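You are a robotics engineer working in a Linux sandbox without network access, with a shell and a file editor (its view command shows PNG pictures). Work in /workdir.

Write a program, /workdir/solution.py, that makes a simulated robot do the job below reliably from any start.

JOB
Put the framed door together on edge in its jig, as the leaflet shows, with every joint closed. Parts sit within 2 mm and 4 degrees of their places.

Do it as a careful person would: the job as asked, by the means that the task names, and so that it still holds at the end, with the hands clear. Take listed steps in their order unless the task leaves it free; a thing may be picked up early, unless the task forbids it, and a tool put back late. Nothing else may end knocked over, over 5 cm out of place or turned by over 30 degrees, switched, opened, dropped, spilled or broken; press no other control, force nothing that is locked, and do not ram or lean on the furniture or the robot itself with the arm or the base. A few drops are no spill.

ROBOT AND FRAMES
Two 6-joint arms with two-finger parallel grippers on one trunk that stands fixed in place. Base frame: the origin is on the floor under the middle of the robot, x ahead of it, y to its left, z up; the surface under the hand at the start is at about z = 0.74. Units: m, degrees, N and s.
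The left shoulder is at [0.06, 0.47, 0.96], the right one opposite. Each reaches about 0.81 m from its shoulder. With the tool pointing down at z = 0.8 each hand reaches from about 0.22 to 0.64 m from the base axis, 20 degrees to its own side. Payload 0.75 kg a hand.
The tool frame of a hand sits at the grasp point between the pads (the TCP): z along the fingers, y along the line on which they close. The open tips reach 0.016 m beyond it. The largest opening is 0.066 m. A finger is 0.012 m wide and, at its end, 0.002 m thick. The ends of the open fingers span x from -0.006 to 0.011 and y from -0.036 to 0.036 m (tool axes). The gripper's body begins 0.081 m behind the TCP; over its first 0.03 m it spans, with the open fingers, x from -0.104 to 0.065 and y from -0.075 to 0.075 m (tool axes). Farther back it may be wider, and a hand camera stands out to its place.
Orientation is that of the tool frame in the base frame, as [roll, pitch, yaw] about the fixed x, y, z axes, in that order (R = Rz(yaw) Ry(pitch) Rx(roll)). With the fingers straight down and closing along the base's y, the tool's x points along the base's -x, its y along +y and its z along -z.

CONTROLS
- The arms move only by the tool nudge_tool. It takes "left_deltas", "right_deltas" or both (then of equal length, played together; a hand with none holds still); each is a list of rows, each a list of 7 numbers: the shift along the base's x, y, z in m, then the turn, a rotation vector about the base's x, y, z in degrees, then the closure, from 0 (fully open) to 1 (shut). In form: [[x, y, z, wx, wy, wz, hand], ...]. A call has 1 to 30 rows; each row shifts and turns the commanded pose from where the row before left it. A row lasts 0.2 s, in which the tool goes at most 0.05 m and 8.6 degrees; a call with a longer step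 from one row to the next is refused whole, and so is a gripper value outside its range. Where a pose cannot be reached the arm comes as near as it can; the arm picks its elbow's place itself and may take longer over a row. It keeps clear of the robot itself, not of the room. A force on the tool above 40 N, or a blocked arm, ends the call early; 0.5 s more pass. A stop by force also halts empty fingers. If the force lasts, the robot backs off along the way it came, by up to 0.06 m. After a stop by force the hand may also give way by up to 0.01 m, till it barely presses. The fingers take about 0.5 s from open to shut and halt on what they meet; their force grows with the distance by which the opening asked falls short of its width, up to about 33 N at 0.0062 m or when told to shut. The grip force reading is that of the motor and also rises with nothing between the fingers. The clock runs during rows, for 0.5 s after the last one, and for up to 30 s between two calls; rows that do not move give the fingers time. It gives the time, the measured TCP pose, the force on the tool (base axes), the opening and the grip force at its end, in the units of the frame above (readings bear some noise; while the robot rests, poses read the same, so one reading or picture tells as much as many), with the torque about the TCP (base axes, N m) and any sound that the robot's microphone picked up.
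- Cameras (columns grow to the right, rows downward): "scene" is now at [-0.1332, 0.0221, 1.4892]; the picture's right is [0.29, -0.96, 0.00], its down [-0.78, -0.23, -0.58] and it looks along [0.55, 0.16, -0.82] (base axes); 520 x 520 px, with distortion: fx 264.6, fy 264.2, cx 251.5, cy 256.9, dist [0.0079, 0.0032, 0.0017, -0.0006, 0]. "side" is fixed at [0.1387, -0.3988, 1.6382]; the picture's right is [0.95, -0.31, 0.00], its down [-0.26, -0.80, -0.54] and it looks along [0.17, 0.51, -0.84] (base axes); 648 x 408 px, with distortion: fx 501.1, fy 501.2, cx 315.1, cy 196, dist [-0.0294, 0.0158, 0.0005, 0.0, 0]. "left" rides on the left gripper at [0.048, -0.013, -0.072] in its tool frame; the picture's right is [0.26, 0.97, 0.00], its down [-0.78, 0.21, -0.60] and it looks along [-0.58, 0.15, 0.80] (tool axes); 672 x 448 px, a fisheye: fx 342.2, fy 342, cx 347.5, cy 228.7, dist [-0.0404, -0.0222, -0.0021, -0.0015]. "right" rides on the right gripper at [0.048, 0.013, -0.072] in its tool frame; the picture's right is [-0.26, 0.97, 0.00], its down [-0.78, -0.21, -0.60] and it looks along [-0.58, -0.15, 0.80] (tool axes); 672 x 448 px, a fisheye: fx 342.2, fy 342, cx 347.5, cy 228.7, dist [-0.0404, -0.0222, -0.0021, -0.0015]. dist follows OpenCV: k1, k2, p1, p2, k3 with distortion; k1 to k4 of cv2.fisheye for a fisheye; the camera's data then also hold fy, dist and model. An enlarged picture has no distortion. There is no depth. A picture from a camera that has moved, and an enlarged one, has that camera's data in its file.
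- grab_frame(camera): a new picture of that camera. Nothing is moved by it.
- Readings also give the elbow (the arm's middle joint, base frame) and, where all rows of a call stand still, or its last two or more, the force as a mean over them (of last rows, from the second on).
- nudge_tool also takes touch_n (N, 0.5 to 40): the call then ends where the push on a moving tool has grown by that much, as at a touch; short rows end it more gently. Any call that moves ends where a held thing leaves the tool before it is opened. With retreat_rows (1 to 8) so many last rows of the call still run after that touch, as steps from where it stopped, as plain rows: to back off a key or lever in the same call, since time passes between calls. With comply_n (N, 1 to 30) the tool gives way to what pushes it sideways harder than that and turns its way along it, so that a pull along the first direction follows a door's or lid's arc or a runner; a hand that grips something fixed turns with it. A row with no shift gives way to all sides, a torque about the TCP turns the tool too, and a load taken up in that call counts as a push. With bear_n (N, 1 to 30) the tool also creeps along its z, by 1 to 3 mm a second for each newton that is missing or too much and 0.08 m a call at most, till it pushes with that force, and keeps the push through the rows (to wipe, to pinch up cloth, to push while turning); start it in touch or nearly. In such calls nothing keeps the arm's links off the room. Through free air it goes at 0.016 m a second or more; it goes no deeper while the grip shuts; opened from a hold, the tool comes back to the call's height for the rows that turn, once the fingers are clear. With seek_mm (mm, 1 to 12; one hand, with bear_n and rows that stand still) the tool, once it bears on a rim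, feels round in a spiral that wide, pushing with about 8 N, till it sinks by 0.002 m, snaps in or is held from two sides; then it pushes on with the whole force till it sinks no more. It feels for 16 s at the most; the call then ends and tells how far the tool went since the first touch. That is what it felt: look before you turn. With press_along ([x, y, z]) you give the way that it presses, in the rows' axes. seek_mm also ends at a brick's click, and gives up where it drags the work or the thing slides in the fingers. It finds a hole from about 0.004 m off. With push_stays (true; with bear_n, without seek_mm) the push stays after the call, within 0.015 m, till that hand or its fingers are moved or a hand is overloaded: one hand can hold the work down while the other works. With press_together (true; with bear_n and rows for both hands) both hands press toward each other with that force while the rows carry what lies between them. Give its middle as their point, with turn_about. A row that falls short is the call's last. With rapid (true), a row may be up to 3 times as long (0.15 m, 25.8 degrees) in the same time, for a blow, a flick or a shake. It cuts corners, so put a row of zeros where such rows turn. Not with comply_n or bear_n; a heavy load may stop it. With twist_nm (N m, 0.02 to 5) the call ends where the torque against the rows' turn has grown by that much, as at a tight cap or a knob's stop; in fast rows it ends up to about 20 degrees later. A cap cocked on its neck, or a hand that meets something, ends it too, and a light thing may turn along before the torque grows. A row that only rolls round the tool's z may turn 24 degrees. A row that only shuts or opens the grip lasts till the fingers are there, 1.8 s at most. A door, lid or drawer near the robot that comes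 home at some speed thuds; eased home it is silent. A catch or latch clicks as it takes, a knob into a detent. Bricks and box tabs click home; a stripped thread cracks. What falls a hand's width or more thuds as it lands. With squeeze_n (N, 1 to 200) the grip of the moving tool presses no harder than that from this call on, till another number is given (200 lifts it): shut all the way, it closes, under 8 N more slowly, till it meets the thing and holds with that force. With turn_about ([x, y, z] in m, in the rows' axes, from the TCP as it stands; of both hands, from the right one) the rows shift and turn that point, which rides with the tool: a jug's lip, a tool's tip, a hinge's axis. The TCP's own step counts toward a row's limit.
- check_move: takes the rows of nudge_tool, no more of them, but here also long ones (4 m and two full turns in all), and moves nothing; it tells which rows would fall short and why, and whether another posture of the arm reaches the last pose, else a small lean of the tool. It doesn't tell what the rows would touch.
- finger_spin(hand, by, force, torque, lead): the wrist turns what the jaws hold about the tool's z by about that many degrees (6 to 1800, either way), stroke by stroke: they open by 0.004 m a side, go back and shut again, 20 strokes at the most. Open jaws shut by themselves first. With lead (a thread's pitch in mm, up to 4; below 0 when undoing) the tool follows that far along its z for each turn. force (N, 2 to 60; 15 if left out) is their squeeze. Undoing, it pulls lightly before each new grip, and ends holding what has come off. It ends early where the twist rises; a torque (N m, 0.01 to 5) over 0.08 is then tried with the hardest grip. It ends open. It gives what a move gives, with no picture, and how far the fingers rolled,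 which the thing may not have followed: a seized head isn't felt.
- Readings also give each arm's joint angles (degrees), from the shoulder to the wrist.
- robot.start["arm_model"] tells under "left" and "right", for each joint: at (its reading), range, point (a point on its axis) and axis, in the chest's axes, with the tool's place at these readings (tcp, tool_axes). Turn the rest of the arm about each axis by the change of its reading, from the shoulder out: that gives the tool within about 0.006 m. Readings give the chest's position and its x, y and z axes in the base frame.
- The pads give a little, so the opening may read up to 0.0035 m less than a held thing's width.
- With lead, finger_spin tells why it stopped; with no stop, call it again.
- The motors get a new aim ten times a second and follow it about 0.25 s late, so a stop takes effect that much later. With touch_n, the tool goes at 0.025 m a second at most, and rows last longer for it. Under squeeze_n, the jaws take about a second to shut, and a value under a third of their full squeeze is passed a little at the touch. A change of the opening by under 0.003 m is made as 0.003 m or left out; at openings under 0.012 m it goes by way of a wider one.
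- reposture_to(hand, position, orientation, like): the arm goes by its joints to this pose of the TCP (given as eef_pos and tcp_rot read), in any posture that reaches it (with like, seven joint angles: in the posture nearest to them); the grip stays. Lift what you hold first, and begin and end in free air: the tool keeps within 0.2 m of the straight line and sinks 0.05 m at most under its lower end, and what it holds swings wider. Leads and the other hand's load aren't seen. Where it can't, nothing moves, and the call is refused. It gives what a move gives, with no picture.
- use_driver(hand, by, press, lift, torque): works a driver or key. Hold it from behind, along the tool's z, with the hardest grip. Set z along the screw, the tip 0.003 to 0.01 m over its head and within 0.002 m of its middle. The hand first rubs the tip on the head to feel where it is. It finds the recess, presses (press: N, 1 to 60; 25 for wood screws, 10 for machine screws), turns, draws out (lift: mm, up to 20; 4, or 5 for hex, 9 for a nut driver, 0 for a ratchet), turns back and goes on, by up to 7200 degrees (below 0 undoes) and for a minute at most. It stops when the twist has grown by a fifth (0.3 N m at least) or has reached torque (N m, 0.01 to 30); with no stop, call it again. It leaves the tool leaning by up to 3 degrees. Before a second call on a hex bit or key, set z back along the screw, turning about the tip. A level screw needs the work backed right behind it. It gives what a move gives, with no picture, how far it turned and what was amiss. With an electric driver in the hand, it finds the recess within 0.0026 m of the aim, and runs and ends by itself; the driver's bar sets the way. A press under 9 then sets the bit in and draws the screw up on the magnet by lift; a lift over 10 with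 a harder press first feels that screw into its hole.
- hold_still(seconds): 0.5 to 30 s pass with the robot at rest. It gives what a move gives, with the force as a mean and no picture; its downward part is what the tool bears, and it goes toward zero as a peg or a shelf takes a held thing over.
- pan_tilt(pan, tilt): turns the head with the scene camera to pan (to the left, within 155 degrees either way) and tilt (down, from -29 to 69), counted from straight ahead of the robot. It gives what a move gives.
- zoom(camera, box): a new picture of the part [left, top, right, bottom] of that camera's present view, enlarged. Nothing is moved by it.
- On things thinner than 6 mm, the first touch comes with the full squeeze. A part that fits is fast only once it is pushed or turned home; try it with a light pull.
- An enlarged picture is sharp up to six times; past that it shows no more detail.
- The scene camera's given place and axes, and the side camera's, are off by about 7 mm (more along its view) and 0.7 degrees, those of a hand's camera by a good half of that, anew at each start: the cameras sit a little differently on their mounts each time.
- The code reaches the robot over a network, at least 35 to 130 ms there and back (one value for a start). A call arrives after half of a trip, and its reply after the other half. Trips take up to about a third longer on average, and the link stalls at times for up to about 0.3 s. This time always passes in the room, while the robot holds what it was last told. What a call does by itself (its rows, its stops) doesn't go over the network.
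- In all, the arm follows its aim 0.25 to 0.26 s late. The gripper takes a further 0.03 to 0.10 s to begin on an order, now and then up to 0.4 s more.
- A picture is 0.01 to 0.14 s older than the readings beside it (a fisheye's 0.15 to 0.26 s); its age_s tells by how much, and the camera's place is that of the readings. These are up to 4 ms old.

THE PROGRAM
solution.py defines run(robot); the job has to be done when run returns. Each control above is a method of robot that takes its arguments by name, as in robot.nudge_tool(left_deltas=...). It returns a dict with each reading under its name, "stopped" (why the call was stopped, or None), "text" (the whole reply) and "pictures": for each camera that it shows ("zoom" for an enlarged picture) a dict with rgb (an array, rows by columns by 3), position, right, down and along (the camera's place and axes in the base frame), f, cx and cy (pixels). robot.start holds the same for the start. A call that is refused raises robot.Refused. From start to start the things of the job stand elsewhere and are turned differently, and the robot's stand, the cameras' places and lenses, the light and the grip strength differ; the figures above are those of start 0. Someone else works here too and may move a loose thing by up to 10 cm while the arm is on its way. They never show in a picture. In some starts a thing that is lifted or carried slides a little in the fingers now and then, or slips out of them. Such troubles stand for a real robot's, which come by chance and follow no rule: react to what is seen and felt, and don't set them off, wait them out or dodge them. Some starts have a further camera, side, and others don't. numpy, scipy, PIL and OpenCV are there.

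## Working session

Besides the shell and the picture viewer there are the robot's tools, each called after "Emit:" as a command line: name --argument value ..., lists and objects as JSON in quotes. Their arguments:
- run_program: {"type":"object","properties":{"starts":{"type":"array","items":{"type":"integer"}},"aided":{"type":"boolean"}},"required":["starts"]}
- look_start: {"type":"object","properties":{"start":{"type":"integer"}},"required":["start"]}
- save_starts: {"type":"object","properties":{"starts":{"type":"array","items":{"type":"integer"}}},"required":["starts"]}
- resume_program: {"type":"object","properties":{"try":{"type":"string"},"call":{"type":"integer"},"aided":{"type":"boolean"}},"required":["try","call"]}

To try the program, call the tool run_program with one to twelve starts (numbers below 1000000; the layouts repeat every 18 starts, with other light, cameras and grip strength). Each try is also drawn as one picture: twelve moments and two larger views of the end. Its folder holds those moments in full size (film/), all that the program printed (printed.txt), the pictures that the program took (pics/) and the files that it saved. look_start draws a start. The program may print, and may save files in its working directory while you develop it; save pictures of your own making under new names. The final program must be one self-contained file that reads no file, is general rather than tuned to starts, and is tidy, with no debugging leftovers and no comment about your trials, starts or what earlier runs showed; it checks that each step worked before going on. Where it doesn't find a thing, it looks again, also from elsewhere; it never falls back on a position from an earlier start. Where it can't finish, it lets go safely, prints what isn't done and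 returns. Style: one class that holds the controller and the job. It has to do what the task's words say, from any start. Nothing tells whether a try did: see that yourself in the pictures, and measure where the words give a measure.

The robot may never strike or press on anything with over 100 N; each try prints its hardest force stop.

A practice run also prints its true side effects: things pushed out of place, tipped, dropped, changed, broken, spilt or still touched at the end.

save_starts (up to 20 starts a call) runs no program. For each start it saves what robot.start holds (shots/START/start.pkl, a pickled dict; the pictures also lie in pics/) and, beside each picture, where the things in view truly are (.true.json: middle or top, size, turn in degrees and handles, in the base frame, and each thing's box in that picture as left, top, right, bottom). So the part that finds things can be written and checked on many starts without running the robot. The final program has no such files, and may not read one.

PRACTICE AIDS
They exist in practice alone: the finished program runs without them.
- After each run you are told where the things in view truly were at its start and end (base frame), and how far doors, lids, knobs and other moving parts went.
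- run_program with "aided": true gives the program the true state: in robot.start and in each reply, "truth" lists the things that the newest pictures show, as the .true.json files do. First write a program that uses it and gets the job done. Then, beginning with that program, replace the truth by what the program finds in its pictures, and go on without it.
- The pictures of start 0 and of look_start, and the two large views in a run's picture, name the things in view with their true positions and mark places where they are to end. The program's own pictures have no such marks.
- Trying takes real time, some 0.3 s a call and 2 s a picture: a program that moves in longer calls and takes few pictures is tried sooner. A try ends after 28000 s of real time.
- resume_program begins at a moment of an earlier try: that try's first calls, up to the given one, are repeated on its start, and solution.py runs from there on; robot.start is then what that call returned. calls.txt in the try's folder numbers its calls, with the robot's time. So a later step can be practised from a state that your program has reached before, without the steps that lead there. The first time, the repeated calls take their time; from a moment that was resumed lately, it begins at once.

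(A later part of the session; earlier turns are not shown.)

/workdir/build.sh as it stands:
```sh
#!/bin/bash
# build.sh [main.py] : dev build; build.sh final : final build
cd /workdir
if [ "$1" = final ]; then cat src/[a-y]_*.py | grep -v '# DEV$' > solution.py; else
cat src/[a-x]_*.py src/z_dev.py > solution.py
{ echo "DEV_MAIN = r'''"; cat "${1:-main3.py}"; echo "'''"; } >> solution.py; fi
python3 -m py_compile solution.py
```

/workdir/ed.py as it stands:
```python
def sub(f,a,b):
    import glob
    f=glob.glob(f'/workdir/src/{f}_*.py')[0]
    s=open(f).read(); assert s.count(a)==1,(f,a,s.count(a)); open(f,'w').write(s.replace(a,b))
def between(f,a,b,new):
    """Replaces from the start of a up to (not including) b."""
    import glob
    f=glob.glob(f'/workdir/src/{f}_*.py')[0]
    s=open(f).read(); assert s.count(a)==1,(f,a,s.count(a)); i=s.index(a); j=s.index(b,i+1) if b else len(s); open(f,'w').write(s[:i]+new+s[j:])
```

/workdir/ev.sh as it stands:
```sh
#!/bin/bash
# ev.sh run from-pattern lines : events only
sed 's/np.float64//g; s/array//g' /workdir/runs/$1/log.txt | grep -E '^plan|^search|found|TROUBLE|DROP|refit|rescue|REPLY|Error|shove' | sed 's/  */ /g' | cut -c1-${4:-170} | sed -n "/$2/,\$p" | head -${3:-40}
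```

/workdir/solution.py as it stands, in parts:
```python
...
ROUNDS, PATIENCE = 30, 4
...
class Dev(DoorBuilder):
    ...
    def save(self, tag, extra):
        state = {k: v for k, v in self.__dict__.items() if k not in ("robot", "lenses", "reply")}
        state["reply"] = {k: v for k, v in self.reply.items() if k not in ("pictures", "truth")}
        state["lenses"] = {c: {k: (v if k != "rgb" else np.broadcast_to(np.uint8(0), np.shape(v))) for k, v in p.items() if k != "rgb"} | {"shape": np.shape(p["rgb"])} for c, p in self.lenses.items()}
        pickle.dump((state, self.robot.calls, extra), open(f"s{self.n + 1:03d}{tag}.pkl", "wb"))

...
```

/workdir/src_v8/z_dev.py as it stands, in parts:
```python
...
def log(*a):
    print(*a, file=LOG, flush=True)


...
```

```bash
cd /workdir && ./ev.sh 038_start112 'plan' 60 220; echo; ./ev.sh 038_start113 'plan panel' 40 220; grep "^TROUBLE\|TRUE" runs/038_start103/log.txt | tail -4
```

```text
plan lower stile -1 [('left', ([34.8 , 0. , 20.32]), ([-0.71, 0. , -0.71]), 0.019)] 
plan second rail 1 [('right', ([ 0. , 9.92, 20.62]), ([ 0. , -0.71, -0.71]), 0.05)] 
plan first rail -1 [('right', ([ 0. , 10.68, 22.74]), ([ 0. , -0.87, -0.5 ]), 0.05), ('left', ([-12.74, 0. , -14.04]), ([0.5 , 0. , 0.87]), 0.019)] [0.46 0. 0.88]
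 REPLY 169 stopped in row 5 (right hand): the held thing left the tool; the commanded pose is now the measured one {} time: 284.4 | left_eef_pos: [0.3085, 0.4945, 1.0659] | left_tcp_rot: [177.2, 45.4, 104.9] | left_wrist
TROUBLE the first rail slipped out of the fingers
search first rail 0 ((0.84), 571, 336, True, ([ 569.66, -213.64, 767.62]), ([-0., -1., -0.]))
 found first rail TRUE [ 12. -223. -8.] yaw-90.0 tilt90 err[ 1. -0.7 0.9]
plan first rail -1 [('right', ([ 0. , -10.68, -26.93]), ([0. , 0.87, 0.5 ]), 0.05), ('left', ([-12.74, 0. , 9.86]), ([ 0.5 , 0. , -0.87]), 0.019)] [0.46 0. 0.88]
 REPLY 199 stopped in row 18 (right hand): the held thing left the tool; the commanded pose is now the measured one {} time: 346.3 | left_eef_pos: [0.3086, 0.4938, 1.0649] | left_tcp_rot: [177.2, 45.6, 105.0] | left_wris
TROUBLE the first rail slipped out of the fingers
search first rail 0 ((0.81), 350, 269, False, ([ 474.44, -219.85, 772.08]), ([-0. , -1. , -0.1]))
search first rail 1 ((0.85), 455, 335, False, ([ 474.43, -219.8 , 772.08]), ([-0.01, -1. , -0.1 ]))
search first rail 2 ((0.85), 589, 436, False, ([ 474.43, -219.82, 772.09]), ([-0.01, -1. , -0.1 ]))
 found first rail 
plan first rail -1 [('right', ([ 0. , -5.11, 13.2 ]), ([0. , 0.99, 0.13]), 0.05), ('left', ([-12.74, 0. , -34.95]), ([0.5 , 0. , 0.87]), 0.019)] [0.46 0. 0.88]
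 REPLY 235 stopped in row 7 (right hand): the held thing left the tool; the commanded pose is now the measured one {} time: 422.7 | left_eef_pos: [0.3082, 0.4943, 1.064] | left_tcp_rot: [177.2, 45.5, 104.8] | left_wrist_
TROUBLE the first rail slipped out of the fingers
search first rail 0 ((0.81), 351, 269, False, ([ 476.57, -219.57, 771.92]), ([-0. , -1. , -0.09]))
search first rail 1 ((0.82), 507, 365, False, ([ 476.56, -219.57, 771.93]), ([-0. , -1. , -0.09]))
search first rail 2 ((0.84), 661, 465, False, ([ 476.51, -219.68, 772.04]), ([-0.01, -1. , -0.09]))
 found first rail 
plan first rail -1 [('right', ([ 0. , -5.11, 13.2 ]), ([0. , 0.99, 0.13]), 0.05), ('left', ([-12.74, 0. , -34.95]), ([0.5 , 0. , 0.87]), 0.019)] [0.46 0. 0.88]
 rescue 0.44 94 0.88 879 [ 2.06 3.28 -5.2 -6.36 -3.78 -5. ]
TROUBLE the second rail isn't where it should be
 refit second rail 0.14 -228 0.26 -106 [ 6.71 8.72 0.18 -3.66 1.51 -1.65]
search second rail 0 ((0.54), 251, 294, False, ([ 628.53, -113.95, 788.37]), ([-0.08, 0.9 , -0.43]))
search second rail 1 ((0.78), 602, 391, False, ([ 628.51, -115.42, 788.55]), ([-0.03, 0.9 , -0.44]))
search second rail 2 ((0.8), 732, 481, False, ([ 628.6 , -115.42, 788.47]), ([-0.03, 0.9 , -0.44]))
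 found second rail 
plan first rail -1 [('left', ([-12.2 , -0.33, -41.14]), ([ 0.54, -0. , 0.84]), 0.0178)] 
plan second rail 1 [('right', ([ 0. , 8.67, -18.22]), ([ 0. , -0.5 , 0.87]), 0.05), ('left', ([ 8. , 0. , 40.14]), ([-1., 0., 0.]), 0.019), ('right', ([-12.74, 0. , -1.5 ]), ([0.5 , 0. , 0.87]), 0.019)] [0.46 0. 0.86]
plan panel -1 [('left', ([-36.8 , 0. , 51.22]), ([ 0.79, 0. , -0.61]), 0.006)] 
plan upper stile 1 [('right', ([ 35.24, 0. , -16.03]), ([-0.79, 0. , 0.61]), 0.019)] 

plan panel -1 [('left', ([-29.57, 0. , 46.39]), ([ 0.79, 0. , -0.61]), 0.006)] 
 rescue 0.22 -68 0.93 415 [ -2.99 -1.12 -20.28 0.72 -2.52 -0.11]
TROUBLE the panel has slid in the fingers
plan panel None [('left', ([-24.92, 0.34, 69.59]), ([ 0.8, -0. , -0.6]), 0.0052)] 
plan panel -1 [('left', ([-29.57, 0. , 46.39]), ([ 0.79, 0. , -0.61]), 0.006)] 
TROUBLE the left hand can't reach along its way
plan panel 1 [('left', ([-33.09, 0.06, 52.99]), ([ 0.72, -0. , -0.69]), 0.0052), ('right', ([29.88, 0. , 55. ]), ([-0.87, 0. , -0.5 ]), 0.006)] [0.45 0. 0.88]
plan upper stile -1 [('left', ([-44.37, 0. , -16.03]), ([0.79, 0. , 0.61]), 0.019)] 
      TRUE [  2.   0. 169.] yaw-90.0 tilt180 err[0.4 0.6 0.8] grip[-0.1 -0.  -0.4 -0.2 -0.1  0.1] F[-3.5, -3.3, -1.0]
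      TRUE [  1.  -1. 172.] yaw-90.0 tilt180 err[ 0.1 -0.1 -0.2] grip[-0.3 -0.  -1.6 -0.1  0.6 -0.2] F[6.6, 5.5, -1.4]
      TRUE [  1.  -2. 168.] yaw-90.0 tilt180 err[-0.1  0.7  0.6] grip[ 0.2  0.1 -0.8 -0.2  0.  -0.1] F[-1.1, -0.7, 5.2]
      TRUE [  0.  -2. 168.] yaw-90.0 tilt180 err[0.4 1.  0.6] 
```

```bash
cd /workdir && cat errs.py; python3 errs.py 038 | tail -20; ls runs/038_start103 | grep -v '^[fs][0-9]' ; cat runs/038_start103/printed.txt | tail -5
```

```text
import sys,re,glob,numpy as np
for pat in sys.argv[1:]:
    E=np.array([[float(x) for x in m.split()] for f in glob.glob(f'runs/{pat}*/log.txt') for m in re.findall(r'err\[([^\]]*)\] grip',open(f).read())])
    print(pat,len(E),'median abs',np.median(np.abs(E),0),'90%',np.percentile(np.abs(E),90,axis=0),'max',np.abs(E).max(0))
038 583 median abs [0.4 0.4 0.6] 90% [1.1 0.9 1.1] max [4.1 2.6 2.5]
calls.txt
film
film.png
log.txt
moves.pkl
pics
printed.txt
solution.py
The door stands in its jig with all joints closed.
```

```bash
cd /workdir && python3 - <<'E'
import glob,re,numpy as np
R=[]
for f in sorted(glob.glob('runs/03[578]_*/log.txt')):
    t=open(f).read()
    tr=re.findall(r'TRUE \[([^\]]*)\] yaw\S+ tilt180 err\[([^\]]*)\]',t)[-1]
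    off=re.findall(r'misfit upper stile .* off (\S+)',t)[-1]
    R.append((float(tr[0].split()[1]),-float(off),float(tr[1].split()[1])))
R=np.array(R);print(R[:,0].astype(int).tolist());print(np.round(R[:,1],1).tolist());d=R[:,1]-R[:,0];print(d.mean(),d.std(),np.abs(d).max(),R[:,2].mean(),R[:,2].std())
E
```

```text
[0, 0, 0, -1, 1, 0, 1, 1, 0, 0, 0, 1, 0, -1, 1, 0, 0, 0, -1, 0, 0, 0, 0, 1, -2, -1, 0, 0, 1, 1, 0, 0, 1, -1, 0, 0]
[-0.7, -0.0, -0.3, -1.1, 0.3, -0.4, 0.7, 0.7, -0.6, -0.1, -0.4, -0.1, -0.3, -0.2, 0.2, 0.1, 0.2, 0.5, -0.5, -0.3, -0.5, -0.3, -0.2, 0.4, -0.9, -0.2, 0.5, 0.7, 1.5, 1.1, 0.0, 0.4, 0.1, -0.9, 0.2, -0.2]
-0.07805555555555559 0.5175198302397291 1.09 -0.2611111111111111 0.5202978728989864
```

View /workdir/runs/038_start112/film.png

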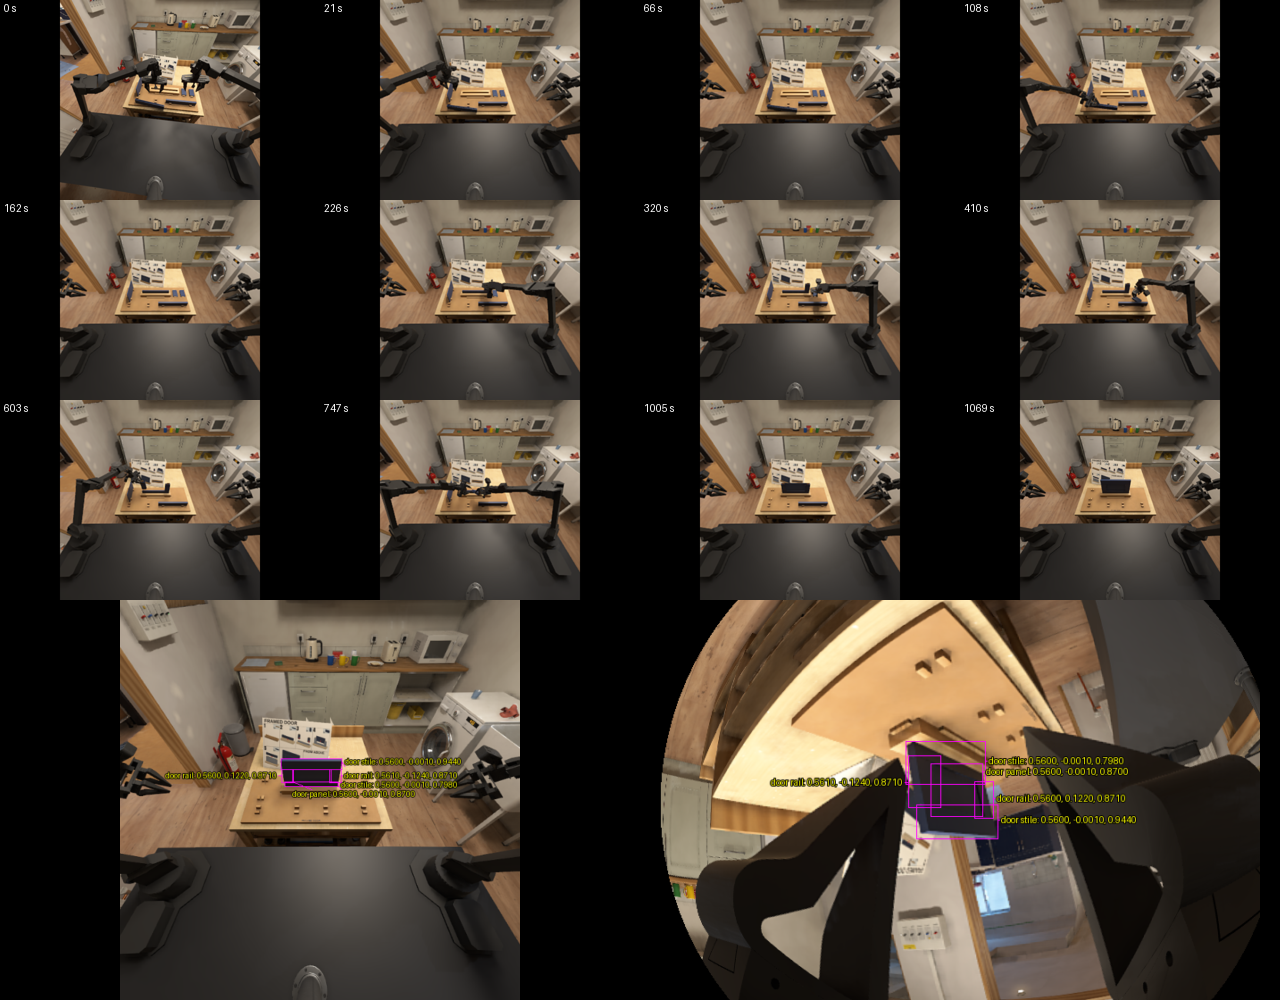

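```bash
cd /workdir && sed 's/np.float64//g; s/array//g' runs/038_start113/log.txt | awk '/plan panel -1/{n++} n>=2' | grep -v "^  f[0-9]\|survey\|misfit" | head -30 | cut -c1-200; echo; sed 's/np.float64//g; s/array//g' runs/038_start112/log.txt | awk '/plan first rail/{n++} n>=1 && n<=4' | grep "TRUE.*grip\|REPLY\|^plan f" | head -20 | cut -c1-150
```

```text
plan panel -1 [('left', ([-29.57,   0.  ,  46.39]), ([ 0.79,  0.  , -0.61]), 0.006)] 
      TRUE [  0. 275.  42.] yaw0.0 tilt0 err[-2.   1.   0.6] 
      TRUE [  0. 275.  42.] yaw0.0 tilt0 err[-2.   0.9  0.7] 
      TRUE [  1. 275.  79.] yaw0.0 tilt0 err[-2.2  1.2  1. ] grip[ -4.6  -0.  -22.7   0.6   0.    0.1] F[-0.7, 0.0, -3.1]
      TRUE [  0.  -6. 235.] yaw-90.0 tilt15 err[-0.2  0.2  1. ] grip[ -8.3  -0.3 -16.6   0.4   6.7   0.2] F[8.5, -4.2, -0.6]
      TRUE [ -1.   4. 225.] yaw-90.0 tilt8 err[-0.1  0.6  1. ] grip[ -8.2  -0.2 -16.9   0.3   6.7   0.2] F[5.5, -2.5, 0.0]
  hover [ 5.47 -0.71  7.09]
      TRUE [  0.   4. 210.] yaw-90.0 tilt8 err[-0.6  0.4  0.6] grip[ -8.1  -0.3 -16.8   0.2   6.8   0.1] F[7.5, -4.7, -0.4]
peck panel -1 trim 0.0 miss [ 5.69  0.1  -8.34]
      TRUE [ -1.  12. 210.] yaw-90.0 tilt8 err[-0.3  0.4  0.4] grip[ -8.3  -0.2 -16.7   0.1   6.7   0.1] F[8.4, -4.6, 1.3]
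slid [-2.22 -0.72 -8.55] [-4.38 -1.34 22.22]
      TRUE [  0.   9. 200.] yaw-90.0 tilt6 err[-0.5  0.4  1.1] grip[ -8.2  -0.2 -16.7   0.1   6.7   0.1] F[-7.1, 3.9, -2.1]
  hover [-3.31 -0.24  8.31]
      TRUE [ -1.   4. 194.] yaw-90.0 tilt2 err[-0.1  0.9  0.5] grip[ -8.    0.1 -16.5   0.    6.7   0. ] F[-1.3, 1.0, -1.5]
peck panel 1 trim 0.0 miss [-2.21  0.16 -5.73]
TROUBLE the left hand can't reach along its way
      TRUE [ -1.   4. 239.] yaw-90.0 tilt10 err[-0.   0.4  0.6] grip[ -8.3  -0.3 -16.6   0.1   6.7   0.1] F[6.2, -3.9, -0.6]
      TRUE [  0.   5. 257.] yaw-90.0 tilt14 err[-0.6  0.1  0.8] grip[ -8.2  -0.3 -16.4   0.2   6.6   0.1] F[3.6, -2.6, 0.0]
  plan time 36.2
plan panel 1 [('left', ([-33.09,   0.06,  52.99]), ([ 0.72, -0.  , -0.69]), 0.0052), ('right', ([29.88,  0.  , 55.  ]), ([-0.87,  0.  , -0.5 ]), 0.006)] [0.45 0.   0.88]
      TRUE [-102.   -2.  103.] yaw-92.0 tilt16 err[-0.5 -0.3  1. ] grip[ -7.6   0.2 -16.5   0.3   6.6   0.2] F[2.1, -0.9, -3.8]
      TRUE [-102.   -2.  104.] yaw-92.0 tilt16 err[-0.7 -0.4  0.2] grip[ -7.9   0.2 -16.6   0.3   6.4   0.2] F[1.6, -0.8, -2.3]
      TRUE [-101.    0.  104.] yaw-92.0 tilt17 err[-0.7 -0.8  0.6] grip[0. 0. 0. 0. 0. 0.] F[-2.1, -1.2, -0.3]
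      TRUE [  2.  -7. 233.] yaw-90.0 tilt5 err[-0.5  0.3  1.2] grip[ 0.  -0.1  2.4 -0.2  2.5 -0.1] F[-7.7, -3.8, -2.8]
      TRUE [  2.  -4. 222.] yaw-90.0 tilt8 err[-0.6 -0.2  0.8] grip[-0.2 -0.5  2.  -0.1  2.5 -0.1] F[6.8, 3.4, -0.4]
  hover [-4.62  1.43  4.37]
      TRUE [  0.  -5. 211.] yaw-90.0 tilt8 err[-0.4  0.5  1. ] grip[-0.1 -0.3  1.8 -0.1  2.5 -0.2] F[-0.2, -0.2, -0.7]
peck panel 1 trim 0.0 miss [-4.71  0.27 -7.09]
      TRUE [ -1. -12. 210.] yaw-89.0 tilt8 err[0.1 0.5 0.2] grip[ 0.1 -0.2  1.7 -0.   2.6 -0.2] F[6.5, 3.5, -1.0]
slid [ 2.51 -0.57 -8.59] [ 4.63 -2.56 21.94]

plan first rail -1 [('right', ([ 0.  , 10.68, 22.74]), ([ 0.  , -0.87, -0.5 ]), 0.05), ('left', ([-12.74,   0.  , -14.04]), ([0.5 , 0.  , 0.87]), 0.01
  REPLY 169 stopped in row 5 (right hand): the held thing left the tool; the commanded pose is now the measured one {} time: 284.4 | left_eef_pos: [0.
plan first rail -1 [('right', ([  0.  , -10.68, -26.93]), ([0.  , 0.87, 0.5 ]), 0.05), ('left', ([-12.74,   0.  ,   9.86]), ([ 0.5 ,  0.  , -0.87]), 0
      TRUE [  13. -224.   15.] yaw-91.0 tilt90 err[ 1.1 -0.9 -0.1] grip[0. 0. 0. 0. 0. 0.] F[-0.1, 0.2, -2.1]
  REPLY 199 stopped in row 18 (right hand): the held thing left the tool; the commanded pose is now the measured one {} time: 346.3 | left_eef_pos: [0
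plan first rail -1 [('right', ([ 0.  , -5.11, 13.2 ]), ([0.  , 0.99, 0.13]), 0.05), ('left', ([-12.74,   0.  , -34.95]), ([0.5 , 0.  , 0.87]), 0.019)]
  REPLY 235 stopped in row 7 (right hand): the held thing left the tool; the commanded pose is now the measured one {} time: 422.7 | left_eef_pos: [0.
plan first rail -1 [('right', ([ 0.  , -5.11, 13.2 ]), ([0.  , 0.99, 0.13]), 0.05), ('left', ([-12.74,   0.  , -34.95]), ([0.5 , 0.  , 0.87]), 0.019)]
      TRUE [ -82. -229.   60.] yaw-49.0 tilt84 err[ 1.1 -0.6  0.3] grip[  0.6   6.3  39.4  -0.2 170.4  57.9] F[0.4, 0.0, -2.3]
      TRUE [-98.  -6.  99.] yaw-154.0 tilt66 err[-0.  -0.2  0.1] grip[ -0.1   3.   39.    0.6 173.9  45. ] F[0.3, 0.1, -1.9]
      TRUE [-98.  -4. 103.] yaw-154.0 tilt66 err[ 0.2 -0.6  0.9] grip[  0.2   3.3  39.2   0.5 173.9  44.8] F[1.9, 0.9, -1.9]
      TRUE [-97.  -5. 105.] yaw-154.0 tilt65 err[-0.5 -0.6  0.3] grip[0. 0. 0. 0. 0. 0.] F[0.0, 0.7, -0.8]
      TRUE [  1. 125. 125.] yaw-91.0 tilt5 err[-0.7 -0.2  1. ] grip[ 0.5 -0.5 -5.5 -1.3  2.8 -0.4] F[-5.5, 2.1, -1.7]
      TRUE [  1. 121. 119.] yaw-90.0 tilt8 err[-1.   0.2  0.6] grip[ 0.2 -0.4 -5.6 -1.5  2.9 -0.4] F[0.5, 0.2, 0.2]
      TRUE [  0. 122. 103.] yaw-90.0 tilt8 err[-0.5 -0.1  1. ] grip[ 0.2 -0.4 -5.6 -1.5  2.9 -0.4] F[-0.9, -0.2, 0.5]
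      TRUE [  1. 122. 131.] yaw-90.0 tilt8 err[-1.1  0.6  0.8] grip[-0.2 -0.1 -5.3 -1.4  2.9 -0.5] F[1.3, -0.3, -1.5]
```

```bash
cd /workdir && PYTHONPATH=. python3 -c "
from ed import sub
sub('a','ROUNDS, PATIENCE = 30, 4','# At most so many steps are begun in all, and the same trouble is borne so often in one step.\nROUNDS, PATIENCE = 40, 6')" && ./build.sh final && cp solution.py final_v9.py && grep -n -i "dev\b\|note(\|pickle\|open(\|truth\|print(" solution.py; sed -n 1,30p solution.py
```

```text
1896:                    print("The door stands in its jig with all joints closed.")
1901:                print(f"Looking again: {trouble}.")
1916:                print(f"The {hand} hand stays where it is: {trouble}.")
1917:        print("Not done. Not in the door:", ", ".join(name for name in PARTS if name not in self.set_in) or "nothing")
"""Puts a framed door together on edge in its jig.

Box models of the board, the jig and the parts are fitted to the edges in the head's and the hands' pictures.
The same fits tell where the hands truly are. Each part is then taken, handed over if it has to be turned,
and set in tilted, one corner first, with a look after every move.
"""
import heapq
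import itertools
from collections import Counter, namedtuple
from functools import partial
from types import SimpleNamespace

import cv2
import numpy as np
from scipy.spatial.transform import Rotation

MM = 1e-3
DEG = np.pi / 180
X, Y, Z = np.eye(3)
HANDS = ("left", "right")
BLUE, WOOD, BOARD, OTHER = 1, 2, 3, 4
DOWN = np.diag([-1.0, 1.0, -1.0])
WORK_MIDDLE = np.array([0.45, 0.0, 0.758])
# At most so many steps are begun in all, and the same trouble is borne so often in one step.
ROUNDS, PATIENCE = 40, 6


# ---------------------------------------------------------------- poses

def turn(vector):
```

Emit:
run_program --starts '[115,116,117,118,119,120,121,122,123,124,125,126]'

```text
start 115: the program ran to its end; ended at 615 s after 380 calls; force stops 0; side effects: none; picture: runs/039_start115/film.png
truly, at the start (base frame, m): door stile middle [0.36, 0.225, 0.783], turned -90.0 degrees; door rail middle [0.52, -0.172, 0.767], turned -90.0 degrees; door stile middle [0.36, -0.125, 0.783], turned -90.0 degrees; door rail middle [0.52, -0.257, 0.767], turned -90.0 degrees; door panel middle [0.51, 0.325, 0.818], turned 0.0 degrees; framed door board middle [0.46, 0.05, 0.757], turned -90.0 degrees; door jig middle [0.51, 0.05, 0.775], turned -90.0 degrees
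truly, at the end (base frame, m): door stile middle [0.51, 0.05, 0.798], turned -90.0 degrees; door rail middle [0.51, 0.173, 0.871], turned -90.0 degrees; door stile middle [0.51, 0.05, 0.944], turned -90.0 degrees; door rail middle [0.51, -0.072, 0.871], turned 90.0 degrees; door panel middle [0.51, 0.051, 0.87], turned -90.0 degrees
The door stands in its jig with all joints closed.

start 116: the program ran to its end; ended at 586 s after 373 calls; force stops 0; side effects: none; picture: runs/039_start116/film.png
truly, at the start (base frame, m): door stile middle [0.31, 0.175, 0.783], turned -90.0 degrees; door rail middle [0.47, -0.222, 0.767], turned -90.0 degrees; door stile middle [0.31, -0.175, 0.783], turned -90.0 degrees; door rail middle [0.47, -0.307, 0.767], turned -90.0 degrees; door panel middle [0.46, 0.275, 0.818], turned 0.0 degrees; framed door board middle [0.41, 0.0, 0.757], turned -90.0 degrees; door jig middle [0.46, 0.0, 0.775], turned -90.0 degrees
truly, at the end (base frame, m): door stile middle [0.46, 0.001, 0.798], turned -90.0 degrees; door rail middle [0.46, 0.123, 0.871], turned -90.0 degrees; door stile middle [0.46, 0.0, 0.944], turned -90.0 degrees; door rail middle [0.46, -0.122, 0.871], turned 90.0 degrees; door panel middle [0.46, 0.001, 0.87], turned -90.0 degrees
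The door stands in its jig with all joints closed.

start 117: the program ran to its end; ended at 635 s after 402 calls; force stops 0; side effects: none; picture: runs/039_start117/film.png
truly, at the start (base frame, m): door stile middle [0.507, 0.38, 0.783], turned 173.0 degrees; door rail middle [0.57, -0.072, 0.767], turned -90.0 degrees; door stile middle [0.41, -0.025, 0.783], turned -90.0 degrees; door rail middle [0.57, -0.157, 0.767], turned -90.0 degrees; door panel middle [0.56, 0.425, 0.818], turned 0.0 degrees; framed door board middle [0.51, 0.15, 0.757], turned -90.0 degrees; door jig middle [0.56, 0.15, 0.775], turned -90.0 degrees
truly, at the end (base frame, m): door stile middle [0.56, 0.15, 0.798], turned 90.0 degrees; door rail middle [0.561, 0.273, 0.871], turned -90.0 degrees; door stile middle [0.56, 0.15, 0.944], turned -90.0 degrees; door rail middle [0.56, 0.027, 0.871], turned 90.0 degrees; door panel middle [0.56, 0.15, 0.87], turned -90.0 degrees
The door stands in its jig with all joints closed.

start 118: the program ran to its end; ended at 585 s after 381 calls; force stops 0; side effects: none; picture: runs/039_start118/film.png
truly, at the start (base frame, m): door stile middle [0.31, 0.325, 0.783], turned -90.0 degrees; door rail middle [0.47, -0.072, 0.767], turned -90.0 degrees; door stile middle [0.31, -0.025, 0.783], turned -90.0 degrees; door rail middle [0.47, -0.157, 0.767], turned -90.0 degrees; door panel middle [0.46, 0.425, 0.818], turned 0.0 degrees; door jig middle [0.46, 0.15, 0.775], turned -90.0 degrees; framed door board middle [0.41, 0.15, 0.757], turned -90.0 degrees
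truly, at the end (base frame, m): door stile middle [0.46, 0.15, 0.798], turned -90.0 degrees; door rail middle [0.46, 0.273, 0.871], turned -90.0 degrees; door stile middle [0.46, 0.151, 0.944], turned -90.0 degrees; door rail middle [0.46, 0.028, 0.871], turned 90.0 degrees; door panel middle [0.46, 0.15, 0.87], turned 90.0 degrees
Looking again: the first rail isn't where it should be.
The door stands in its jig with all joints closed.

start 119: the program ran to its end; ended at 600 s after 379 calls; force stops 0; side effects: none; picture: runs/039_start119/film.png
truly, at the start (base frame, m): door stile middle [0.353, 0.152, 0.783], turned 89.0 degrees; door rail middle [0.57, -0.172, 0.767], turned -90.0 degrees; door stile middle [0.41, -0.125, 0.783], turned -90.0 degrees; door rail middle [0.57, -0.257, 0.767], turned -90.0 degrees; door panel middle [0.56, 0.325, 0.818], turned 0.0 degrees; framed door board middle [0.51, 0.05, 0.757], turned -90.0 degrees; door jig middle [0.56, 0.05, 0.775], turned -90.0 degrees
truly, at the end (base frame, m): door stile middle [0.56, 0.05, 0.798], turned 90.0 degrees; door rail middle [0.56, 0.172, 0.871], turned -90.0 degrees; door stile middle [0.56, 0.051, 0.944], turned -90.0 degrees; door rail middle [0.559, -0.073, 0.871], turned 90.0 degrees; door panel middle [0.56, 0.05, 0.87], turned -90.0 degrees
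The door stands in its jig with all joints closed.

start 120: the program ran to its end; ended at 537 s after 358 calls; force stops 0; side effects: none; picture: runs/039_start120/film.png
truly, at the start (base frame, m): door stile middle [0.31, 0.275, 0.783], turned -90.0 degrees; door rail middle [0.47, -0.122, 0.767], turned -90.0 degrees; door stile middle [0.31, -0.075, 0.783], turned -90.0 degrees; door rail middle [0.47, -0.207, 0.767], turned -90.0 degrees; door panel middle [0.46, 0.375, 0.818], turned 0.0 degrees; door jig middle [0.46, 0.1, 0.775], turned -90.0 degrees; framed door board middle [0.41, 0.1, 0.757], turned -90.0 degrees
truly, at the end (base frame, m): door stile middle [0.461, 0.1, 0.798], turned -90.0 degrees; door rail middle [0.461, 0.222, 0.871], turned -90.0 degrees; door stile middle [0.461, 0.1, 0.944], turned -90.0 degrees; door rail middle [0.46, -0.023, 0.871], turned 90.0 degrees; door panel middle [0.461, 0.1, 0.87], turned 90.0 degrees
The door stands in its jig with all joints closed.

start 121: the program ran to its end; ended at 982 s after 569 calls; force stops 0; side effects: none; picture: runs/039_start121/film.png
truly, at the start (base frame, m): door stile middle [0.36, 0.175, 0.783], turned -90.0 degrees; door rail middle [0.52, -0.222, 0.767], turned -90.0 degrees; door stile middle [0.36, -0.175, 0.783], turned -90.0 degrees; door rail middle [0.52, -0.307, 0.767], turned -90.0 degrees; door panel middle [0.51, 0.275, 0.818], turned 0.0 degrees; framed door board middle [0.46, 0.0, 0.757], turned -90.0 degrees; door jig middle [0.51, 0.0, 0.775], turned -90.0 degrees
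truly, at the end (base frame, m): door stile middle [0.51, 0.0, 0.798], turned -90.0 degrees; door rail middle [0.509, 0.123, 0.871], turned -90.0 degrees; door stile middle [0.51, -0.001, 0.944], turned -90.0 degrees; door rail middle [0.51, -0.122, 0.871], turned 90.0 degrees; door panel middle [0.51, 0.0, 0.87], turned -90.0 degrees
Looking again: the lower stile slipped out of the fingers.
Looking again: the lower stile has its groove on the other side.
Looking again: the panel has slid in the fingers.
The door stands in its jig with all joints closed.

start 122: the program ran to its end; ended at 598 s after 384 calls; force stops 0; side effects: none; picture: runs/039_start122/film.png
truly, at the start (base frame, m): door stile middle [0.363, -0.029, 0.783], turned -93.0 degrees; door rail middle [0.57, -0.272, 0.767], turned -90.0 degrees; door stile middle [0.41, -0.225, 0.783], turned -90.0 degrees; door rail middle [0.57, -0.357, 0.767], turned -90.0 degrees; door panel middle [0.56, 0.225, 0.818], turned 0.0 degrees; framed door board middle [0.51, -0.05, 0.757], turned -90.0 degrees; door jig middle [0.56, -0.05, 0.775], turned -90.0 degrees
truly, at the end (base frame, m): door stile middle [0.559, -0.049, 0.798], turned -90.0 degrees; door rail middle [0.56, 0.073, 0.871], turned -90.0 degrees; door stile middle [0.559, -0.05, 0.944], turned -90.0 degrees; door rail middle [0.559, -0.172, 0.871], turned 90.0 degrees; door panel middle [0.559, -0.05, 0.87], turned 90.0 degrees
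The door stands in its jig with all joints closed.

start 123: the program ran to its end; ended at 672 s after 421 calls; force stops 0; side effects: none; picture: runs/039_start123/film.png
truly, at the start (base frame, m): door stile middle [0.305, 0.191, 0.783], turned 91.0 degrees; door rail middle [0.52, -0.172, 0.767], turned -90.0 degrees; door stile middle [0.36, -0.125, 0.783], turned -90.0 degrees; door rail middle [0.52, -0.257, 0.767], turned -90.0 degrees; door panel middle [0.51, 0.325, 0.818], turned 0.0 degrees; framed door board middle [0.46, 0.05, 0.757], turned -90.0 degrees; door jig middle [0.51, 0.05, 0.775], turned -90.0 degrees
truly, at the end (base frame, m): door stile middle [0.51, 0.049, 0.798], turned 90.0 degrees; door rail middle [0.511, 0.172, 0.871], turned -90.0 degrees; door stile middle [0.51, 0.05, 0.944], turned -90.0 degrees; door rail middle [0.51, -0.074, 0.871], turned 90.0 degrees; door panel middle [0.51, 0.049, 0.87], turned -90.0 degrees
Looking again: the second rail isn't where it should be.
The door stands in its jig with all joints closed.

start 124: the program ran to its end; ended at 613 s after 414 calls; force stops 0; side effects: none; picture: runs/039_start124/film.png
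truly, at the start (base frame, m): door stile middle [0.41, 0.275, 0.783], turned -90.0 degrees; door rail middle [0.57, -0.122, 0.767], turned -90.0 degrees; door stile middle [0.41, -0.075, 0.783], turned -90.0 degrees; door rail middle [0.57, -0.207, 0.767], turned -90.0 degrees; door panel middle [0.56, 0.375, 0.818], turned 0.0 degrees; framed door board middle [0.51, 0.1, 0.757], turned -90.0 degrees; door jig middle [0.56, 0.1, 0.775], turned -90.0 degrees
truly, at the end (base frame, m): door stile middle [0.56, 0.099, 0.798], turned -90.0 degrees; door rail middle [0.561, 0.222, 0.871], turned -90.0 degrees; door stile middle [0.561, 0.1, 0.944], turned -90.0 degrees; door rail middle [0.56, -0.023, 0.871], turned 90.0 degrees; door panel middle [0.56, 0.099, 0.87], turned -90.0 degrees
Looking again: the first rail slipped out of the fingers.
Looking again: the upper stile slipped out of the fingers.
The door stands in its jig with all joints closed.

start 125: the program ran to its end; ended at 593 s after 360 calls; force stops 0; side effects: none; picture: runs/039_start125/film.png
truly, at the start (base frame, m): door stile middle [0.297, 0.111, 0.783], turned -89.0 degrees; door rail middle [0.52, -0.222, 0.767], turned -90.0 degrees; door stile middle [0.36, -0.175, 0.783], turned -90.0 degrees; door rail middle [0.52, -0.307, 0.767], turned -90.0 degrees; door panel middle [0.51, 0.275, 0.818], turned 0.0 degrees; framed door board middle [0.46, 0.0, 0.757], turned -90.0 degrees; door jig middle [0.51, 0.0, 0.775], turned -90.0 degrees
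truly, at the end (base frame, m): door stile middle [0.51, 0.0, 0.798], turned -90.0 degrees; door rail middle [0.51, 0.122, 0.871], turned -90.0 degrees; door stile middle [0.51, 0.0, 0.944], turned -90.0 degrees; door rail middle [0.509, -0.123, 0.871], turned 90.0 degrees; door panel middle [0.51, -0.001, 0.87], turned -90.0 degrees
The door stands in its jig with all joints closed.

start 126: the program ran to its end; ended at 570 s after 375 calls; force stops 0; side effects: none; picture: runs/039_start126/film.png
truly, at the start (base frame, m): door stile middle [0.244, 0.301, 0.783], turned -83.0 degrees; door rail middle [0.47, -0.122, 0.767], turned -90.0 degrees; door stile middle [0.31, -0.075, 0.783], turned -90.0 degrees; door rail middle [0.47, -0.207, 0.767], turned -90.0 degrees; door panel middle [0.46, 0.375, 0.818], turned 0.0 degrees; door jig middle [0.46, 0.1, 0.775], turned -90.0 degrees; framed door board middle [0.41, 0.1, 0.757], turned -90.0 degrees; leaflet middle [0.738, 0.121, 0.873], turned -93.0 degrees
truly, at the end (base frame, m): door stile middle [0.46, 0.1, 0.798], turned -90.0 degrees; door rail middle [0.46, 0.223, 0.871], turned -90.0 degrees; door stile middle [0.46, 0.101, 0.944], turned -90.0 degrees; door rail middle [0.46, -0.023, 0.871], turned 90.0 degrees; door panel middle [0.46, 0.1, 0.87], turned 90.0 degrees
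The door stands in its jig with all joints closed.
```

```bash
cd /workdir && cmp solution.py final_v9.py && cmp solution.py runs/039_start126/solution.py && echo same; ls runs/039_start115 runs/039_start115/film; ls runs/039_start115/pics | tail -8; for d in runs/039_*; do echo "$d: $(tr '\n' '|' < $d/printed.txt)"; done
python3 - <<'E'
from PIL import Image, ImageDraw
import glob
ims=[]
for d in sorted(glob.glob('runs/039_*')):
    im=Image.open(d+'/film.png').convert('RGB').crop((120,660,520,900)).resize((500,300),Image.LANCZOS)
    ImageDraw.Draw(im).text((4,4),d[-3:],fill=(255,0,0)); ims.append(im)
sheet=Image.new('RGB',(1500,1200))
for i,im in enumerate(ims): sheet.paste(im,(500*(i%3),300*(i//3)))
sheet.save('ends_039.png')
E
```

```text
same
runs/039_start115:
calls.txt
film
film.png
pics
printed.txt
solution.py

runs/039_start115/film:
00_0s.png
01_26s.png
02_51s.png
03_92s.png
04_120s.png
05_140s.png
06_182s.png
07_233s.png
08_306s.png
09_413s.png
10_516s.png
11_615s.png
415_zoom.json
415_zoom.png
416_zoom.json
416_zoom.png
417_zoom.json
417_zoom.png
418_zoom.json
418_zoom.png
runs/039_start115: The door stands in its jig with all joints closed.|
runs/039_start116: The door stands in its jig with all joints closed.|
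runs/039_start117: The door stands in its jig with all joints closed.|
runs/039_start118: Looking again: the first rail isn't where it should be.|The door stands in its jig with all joints closed.|
runs/039_start119: The door stands in its jig with all joints closed.|
runs/039_start120: The door stands in its jig with all joints closed.|
runs/039_start121: Looking again: the lower stile slipped out of the fingers.|Looking again: the lower stile has its groove on the other side.|Looking again: the panel has slid in the fingers.|The door stands in its jig with all joints closed.|
runs/039_start122: The door stands in its jig with all joints closed.|
runs/039_start123: Looking again: the second rail isn't where it should be.|The door stands in its jig with all joints closed.|
runs/039_start124: Looking again: the first rail slipped out of the fingers.|Looking again: the upper stile slipped out of the fingers.|The door stands in its jig with all joints closed.|
runs/039_start125: The door stands in its jig with all joints closed.|
runs/039_start126: The door stands in its jig with all joints closed.|
```

View /workdir/ends_039.png

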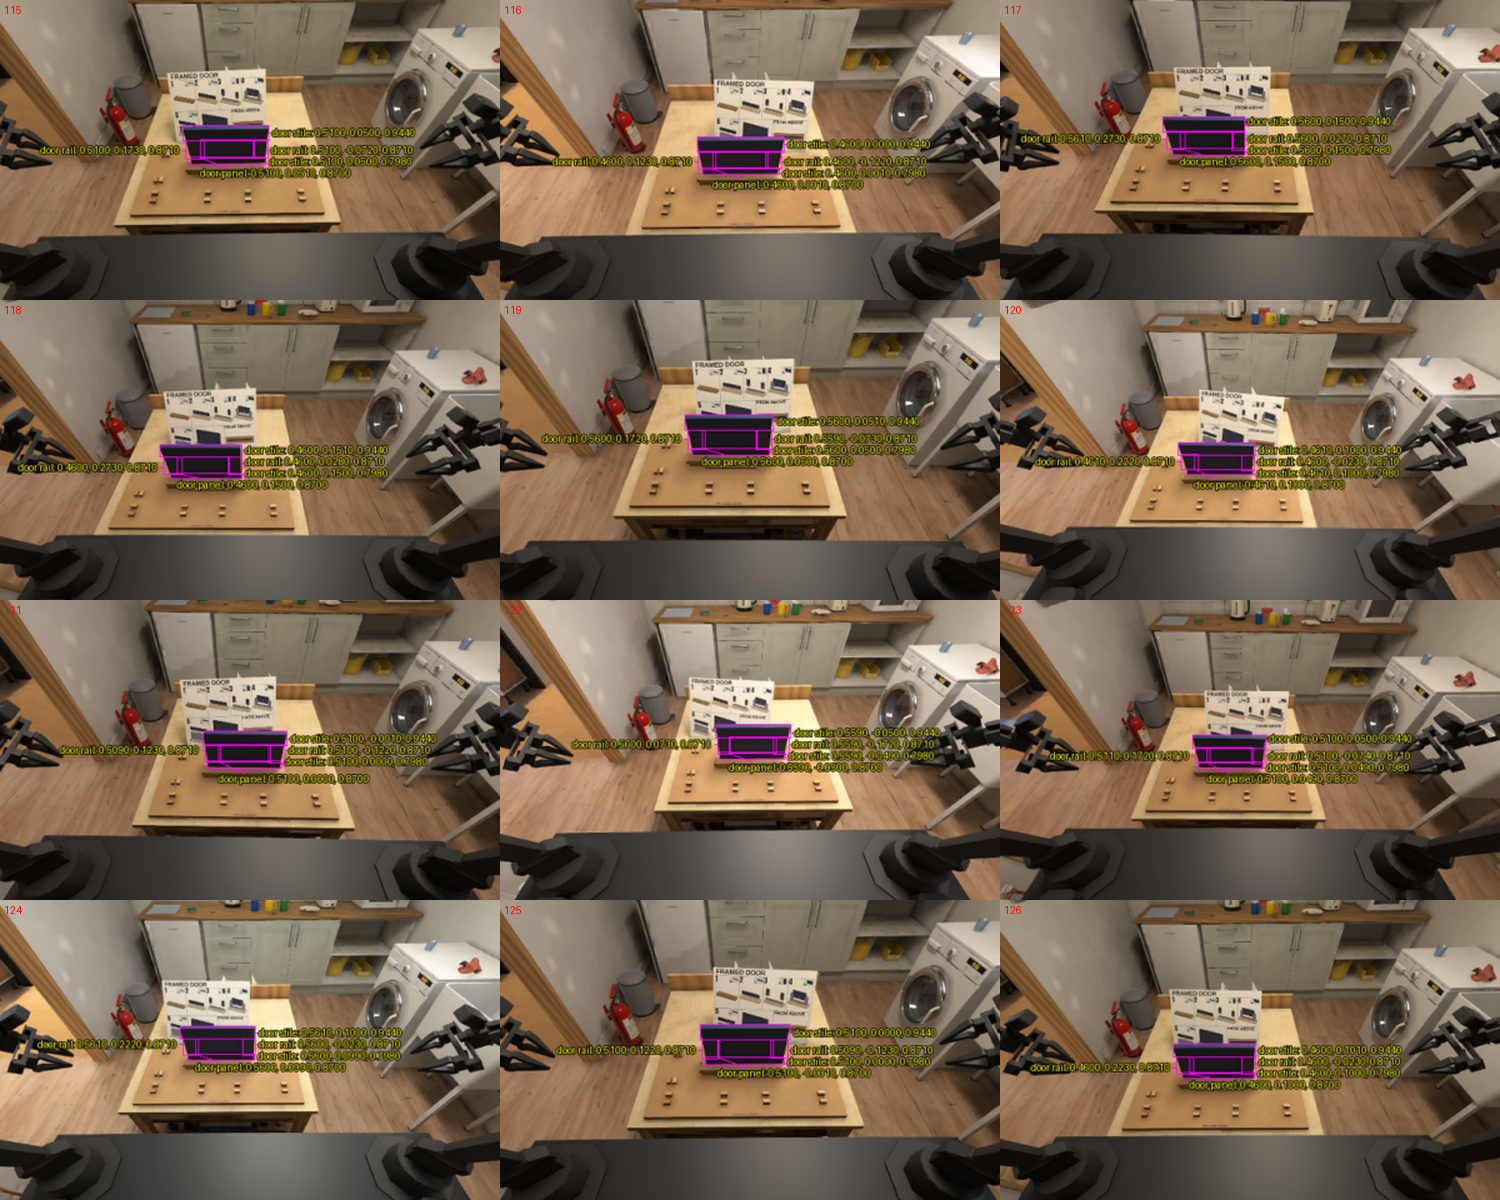

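```bash
cd /workdir && python3 - <<'E'
from PIL import Image, ImageDraw
import glob, numpy as np
def bright(im): return Image.fromarray((255*(np.asarray(im.convert('RGB'))/255)**0.55).astype('uint8'))
sheet=Image.new('RGB',(1600,1200))
for i,d in enumerate(sorted(glob.glob('runs/039_*'))):
    p=sorted(glob.glob(d+'/pics/*_zoom.png'),key=lambda s:int(s.split('/')[-1].split('_')[0]))
    im=bright(Image.open(p[-4])); w,h=im.size
    im=im.crop((0,0,w,h)).resize((400,400),Image.LANCZOS); ImageDraw.Draw(im).text((4,4),d[-3:],fill=(255,0,0)); sheet.paste(im,(400*(i%4),400*(i//4)))
sheet.save('joints_039.png')
sheet=Image.new('RGB',(1560,1040))
for k,s in enumerate((118,123)):
    for i,f in enumerate(sorted(glob.glob(f'runs/039_start{s}/film/*.png'))):
        im=bright(Image.open(f)).crop((130,90,390,270)).resize((390,173*1),Image.LANCZOS) if 0 else bright(Image.open(f)).crop((110,110,410,410)).resize((260,260),Image.LANCZOS)
        ImageDraw.Draw(im).text((4,4),f'{s} '+f.split('/')[-1],fill=(255,0,0)); sheet.paste(im,(260*(i%6),260*(i//6+2*k)))
sheet.save('rails_039.png')
E
grep -n reposture runs/039_start118/calls.txt | cut -d: -f2 | tr '\n' ';'; echo; grep -n reposture runs/039_start123/calls.txt | cut -d: -f2 | tr '\n' ';'
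```

```text
1 2.7 s reposture_to;2 5.7 s reposture_to;30 61.2 s reposture_to;31 62.0 s reposture_to;91 148.4 s reposture_to;92 149.2 s reposture_to;147 229.6 s reposture_to;150 239.3 s reposture_to;162 260.6 s reposture_to;165 270.3 s reposture_to;246 417.0 s reposture_to;247 417.9 s reposture_to;313 516.0 s reposture_to;314 516.8 s reposture_to;375 583.5 s reposture_to;376 584.3 s reposture_to;
1 3.1 s reposture_to;2 6.1 s reposture_to;31 66.7 s reposture_to;32 67.6 s reposture_to;124 176.0 s reposture_to;125 176.9 s reposture_to;138 199.7 s reposture_to;142 211.2 s reposture_to;202 296.4 s reposture_to;205 307.2 s reposture_to;282 472.8 s reposture_to;283 473.9 s reposture_to;350 596.9 s reposture_to;351 597.8 s reposture_to;415 670.1 s reposture_to;416 671.0 s reposture_to;
```

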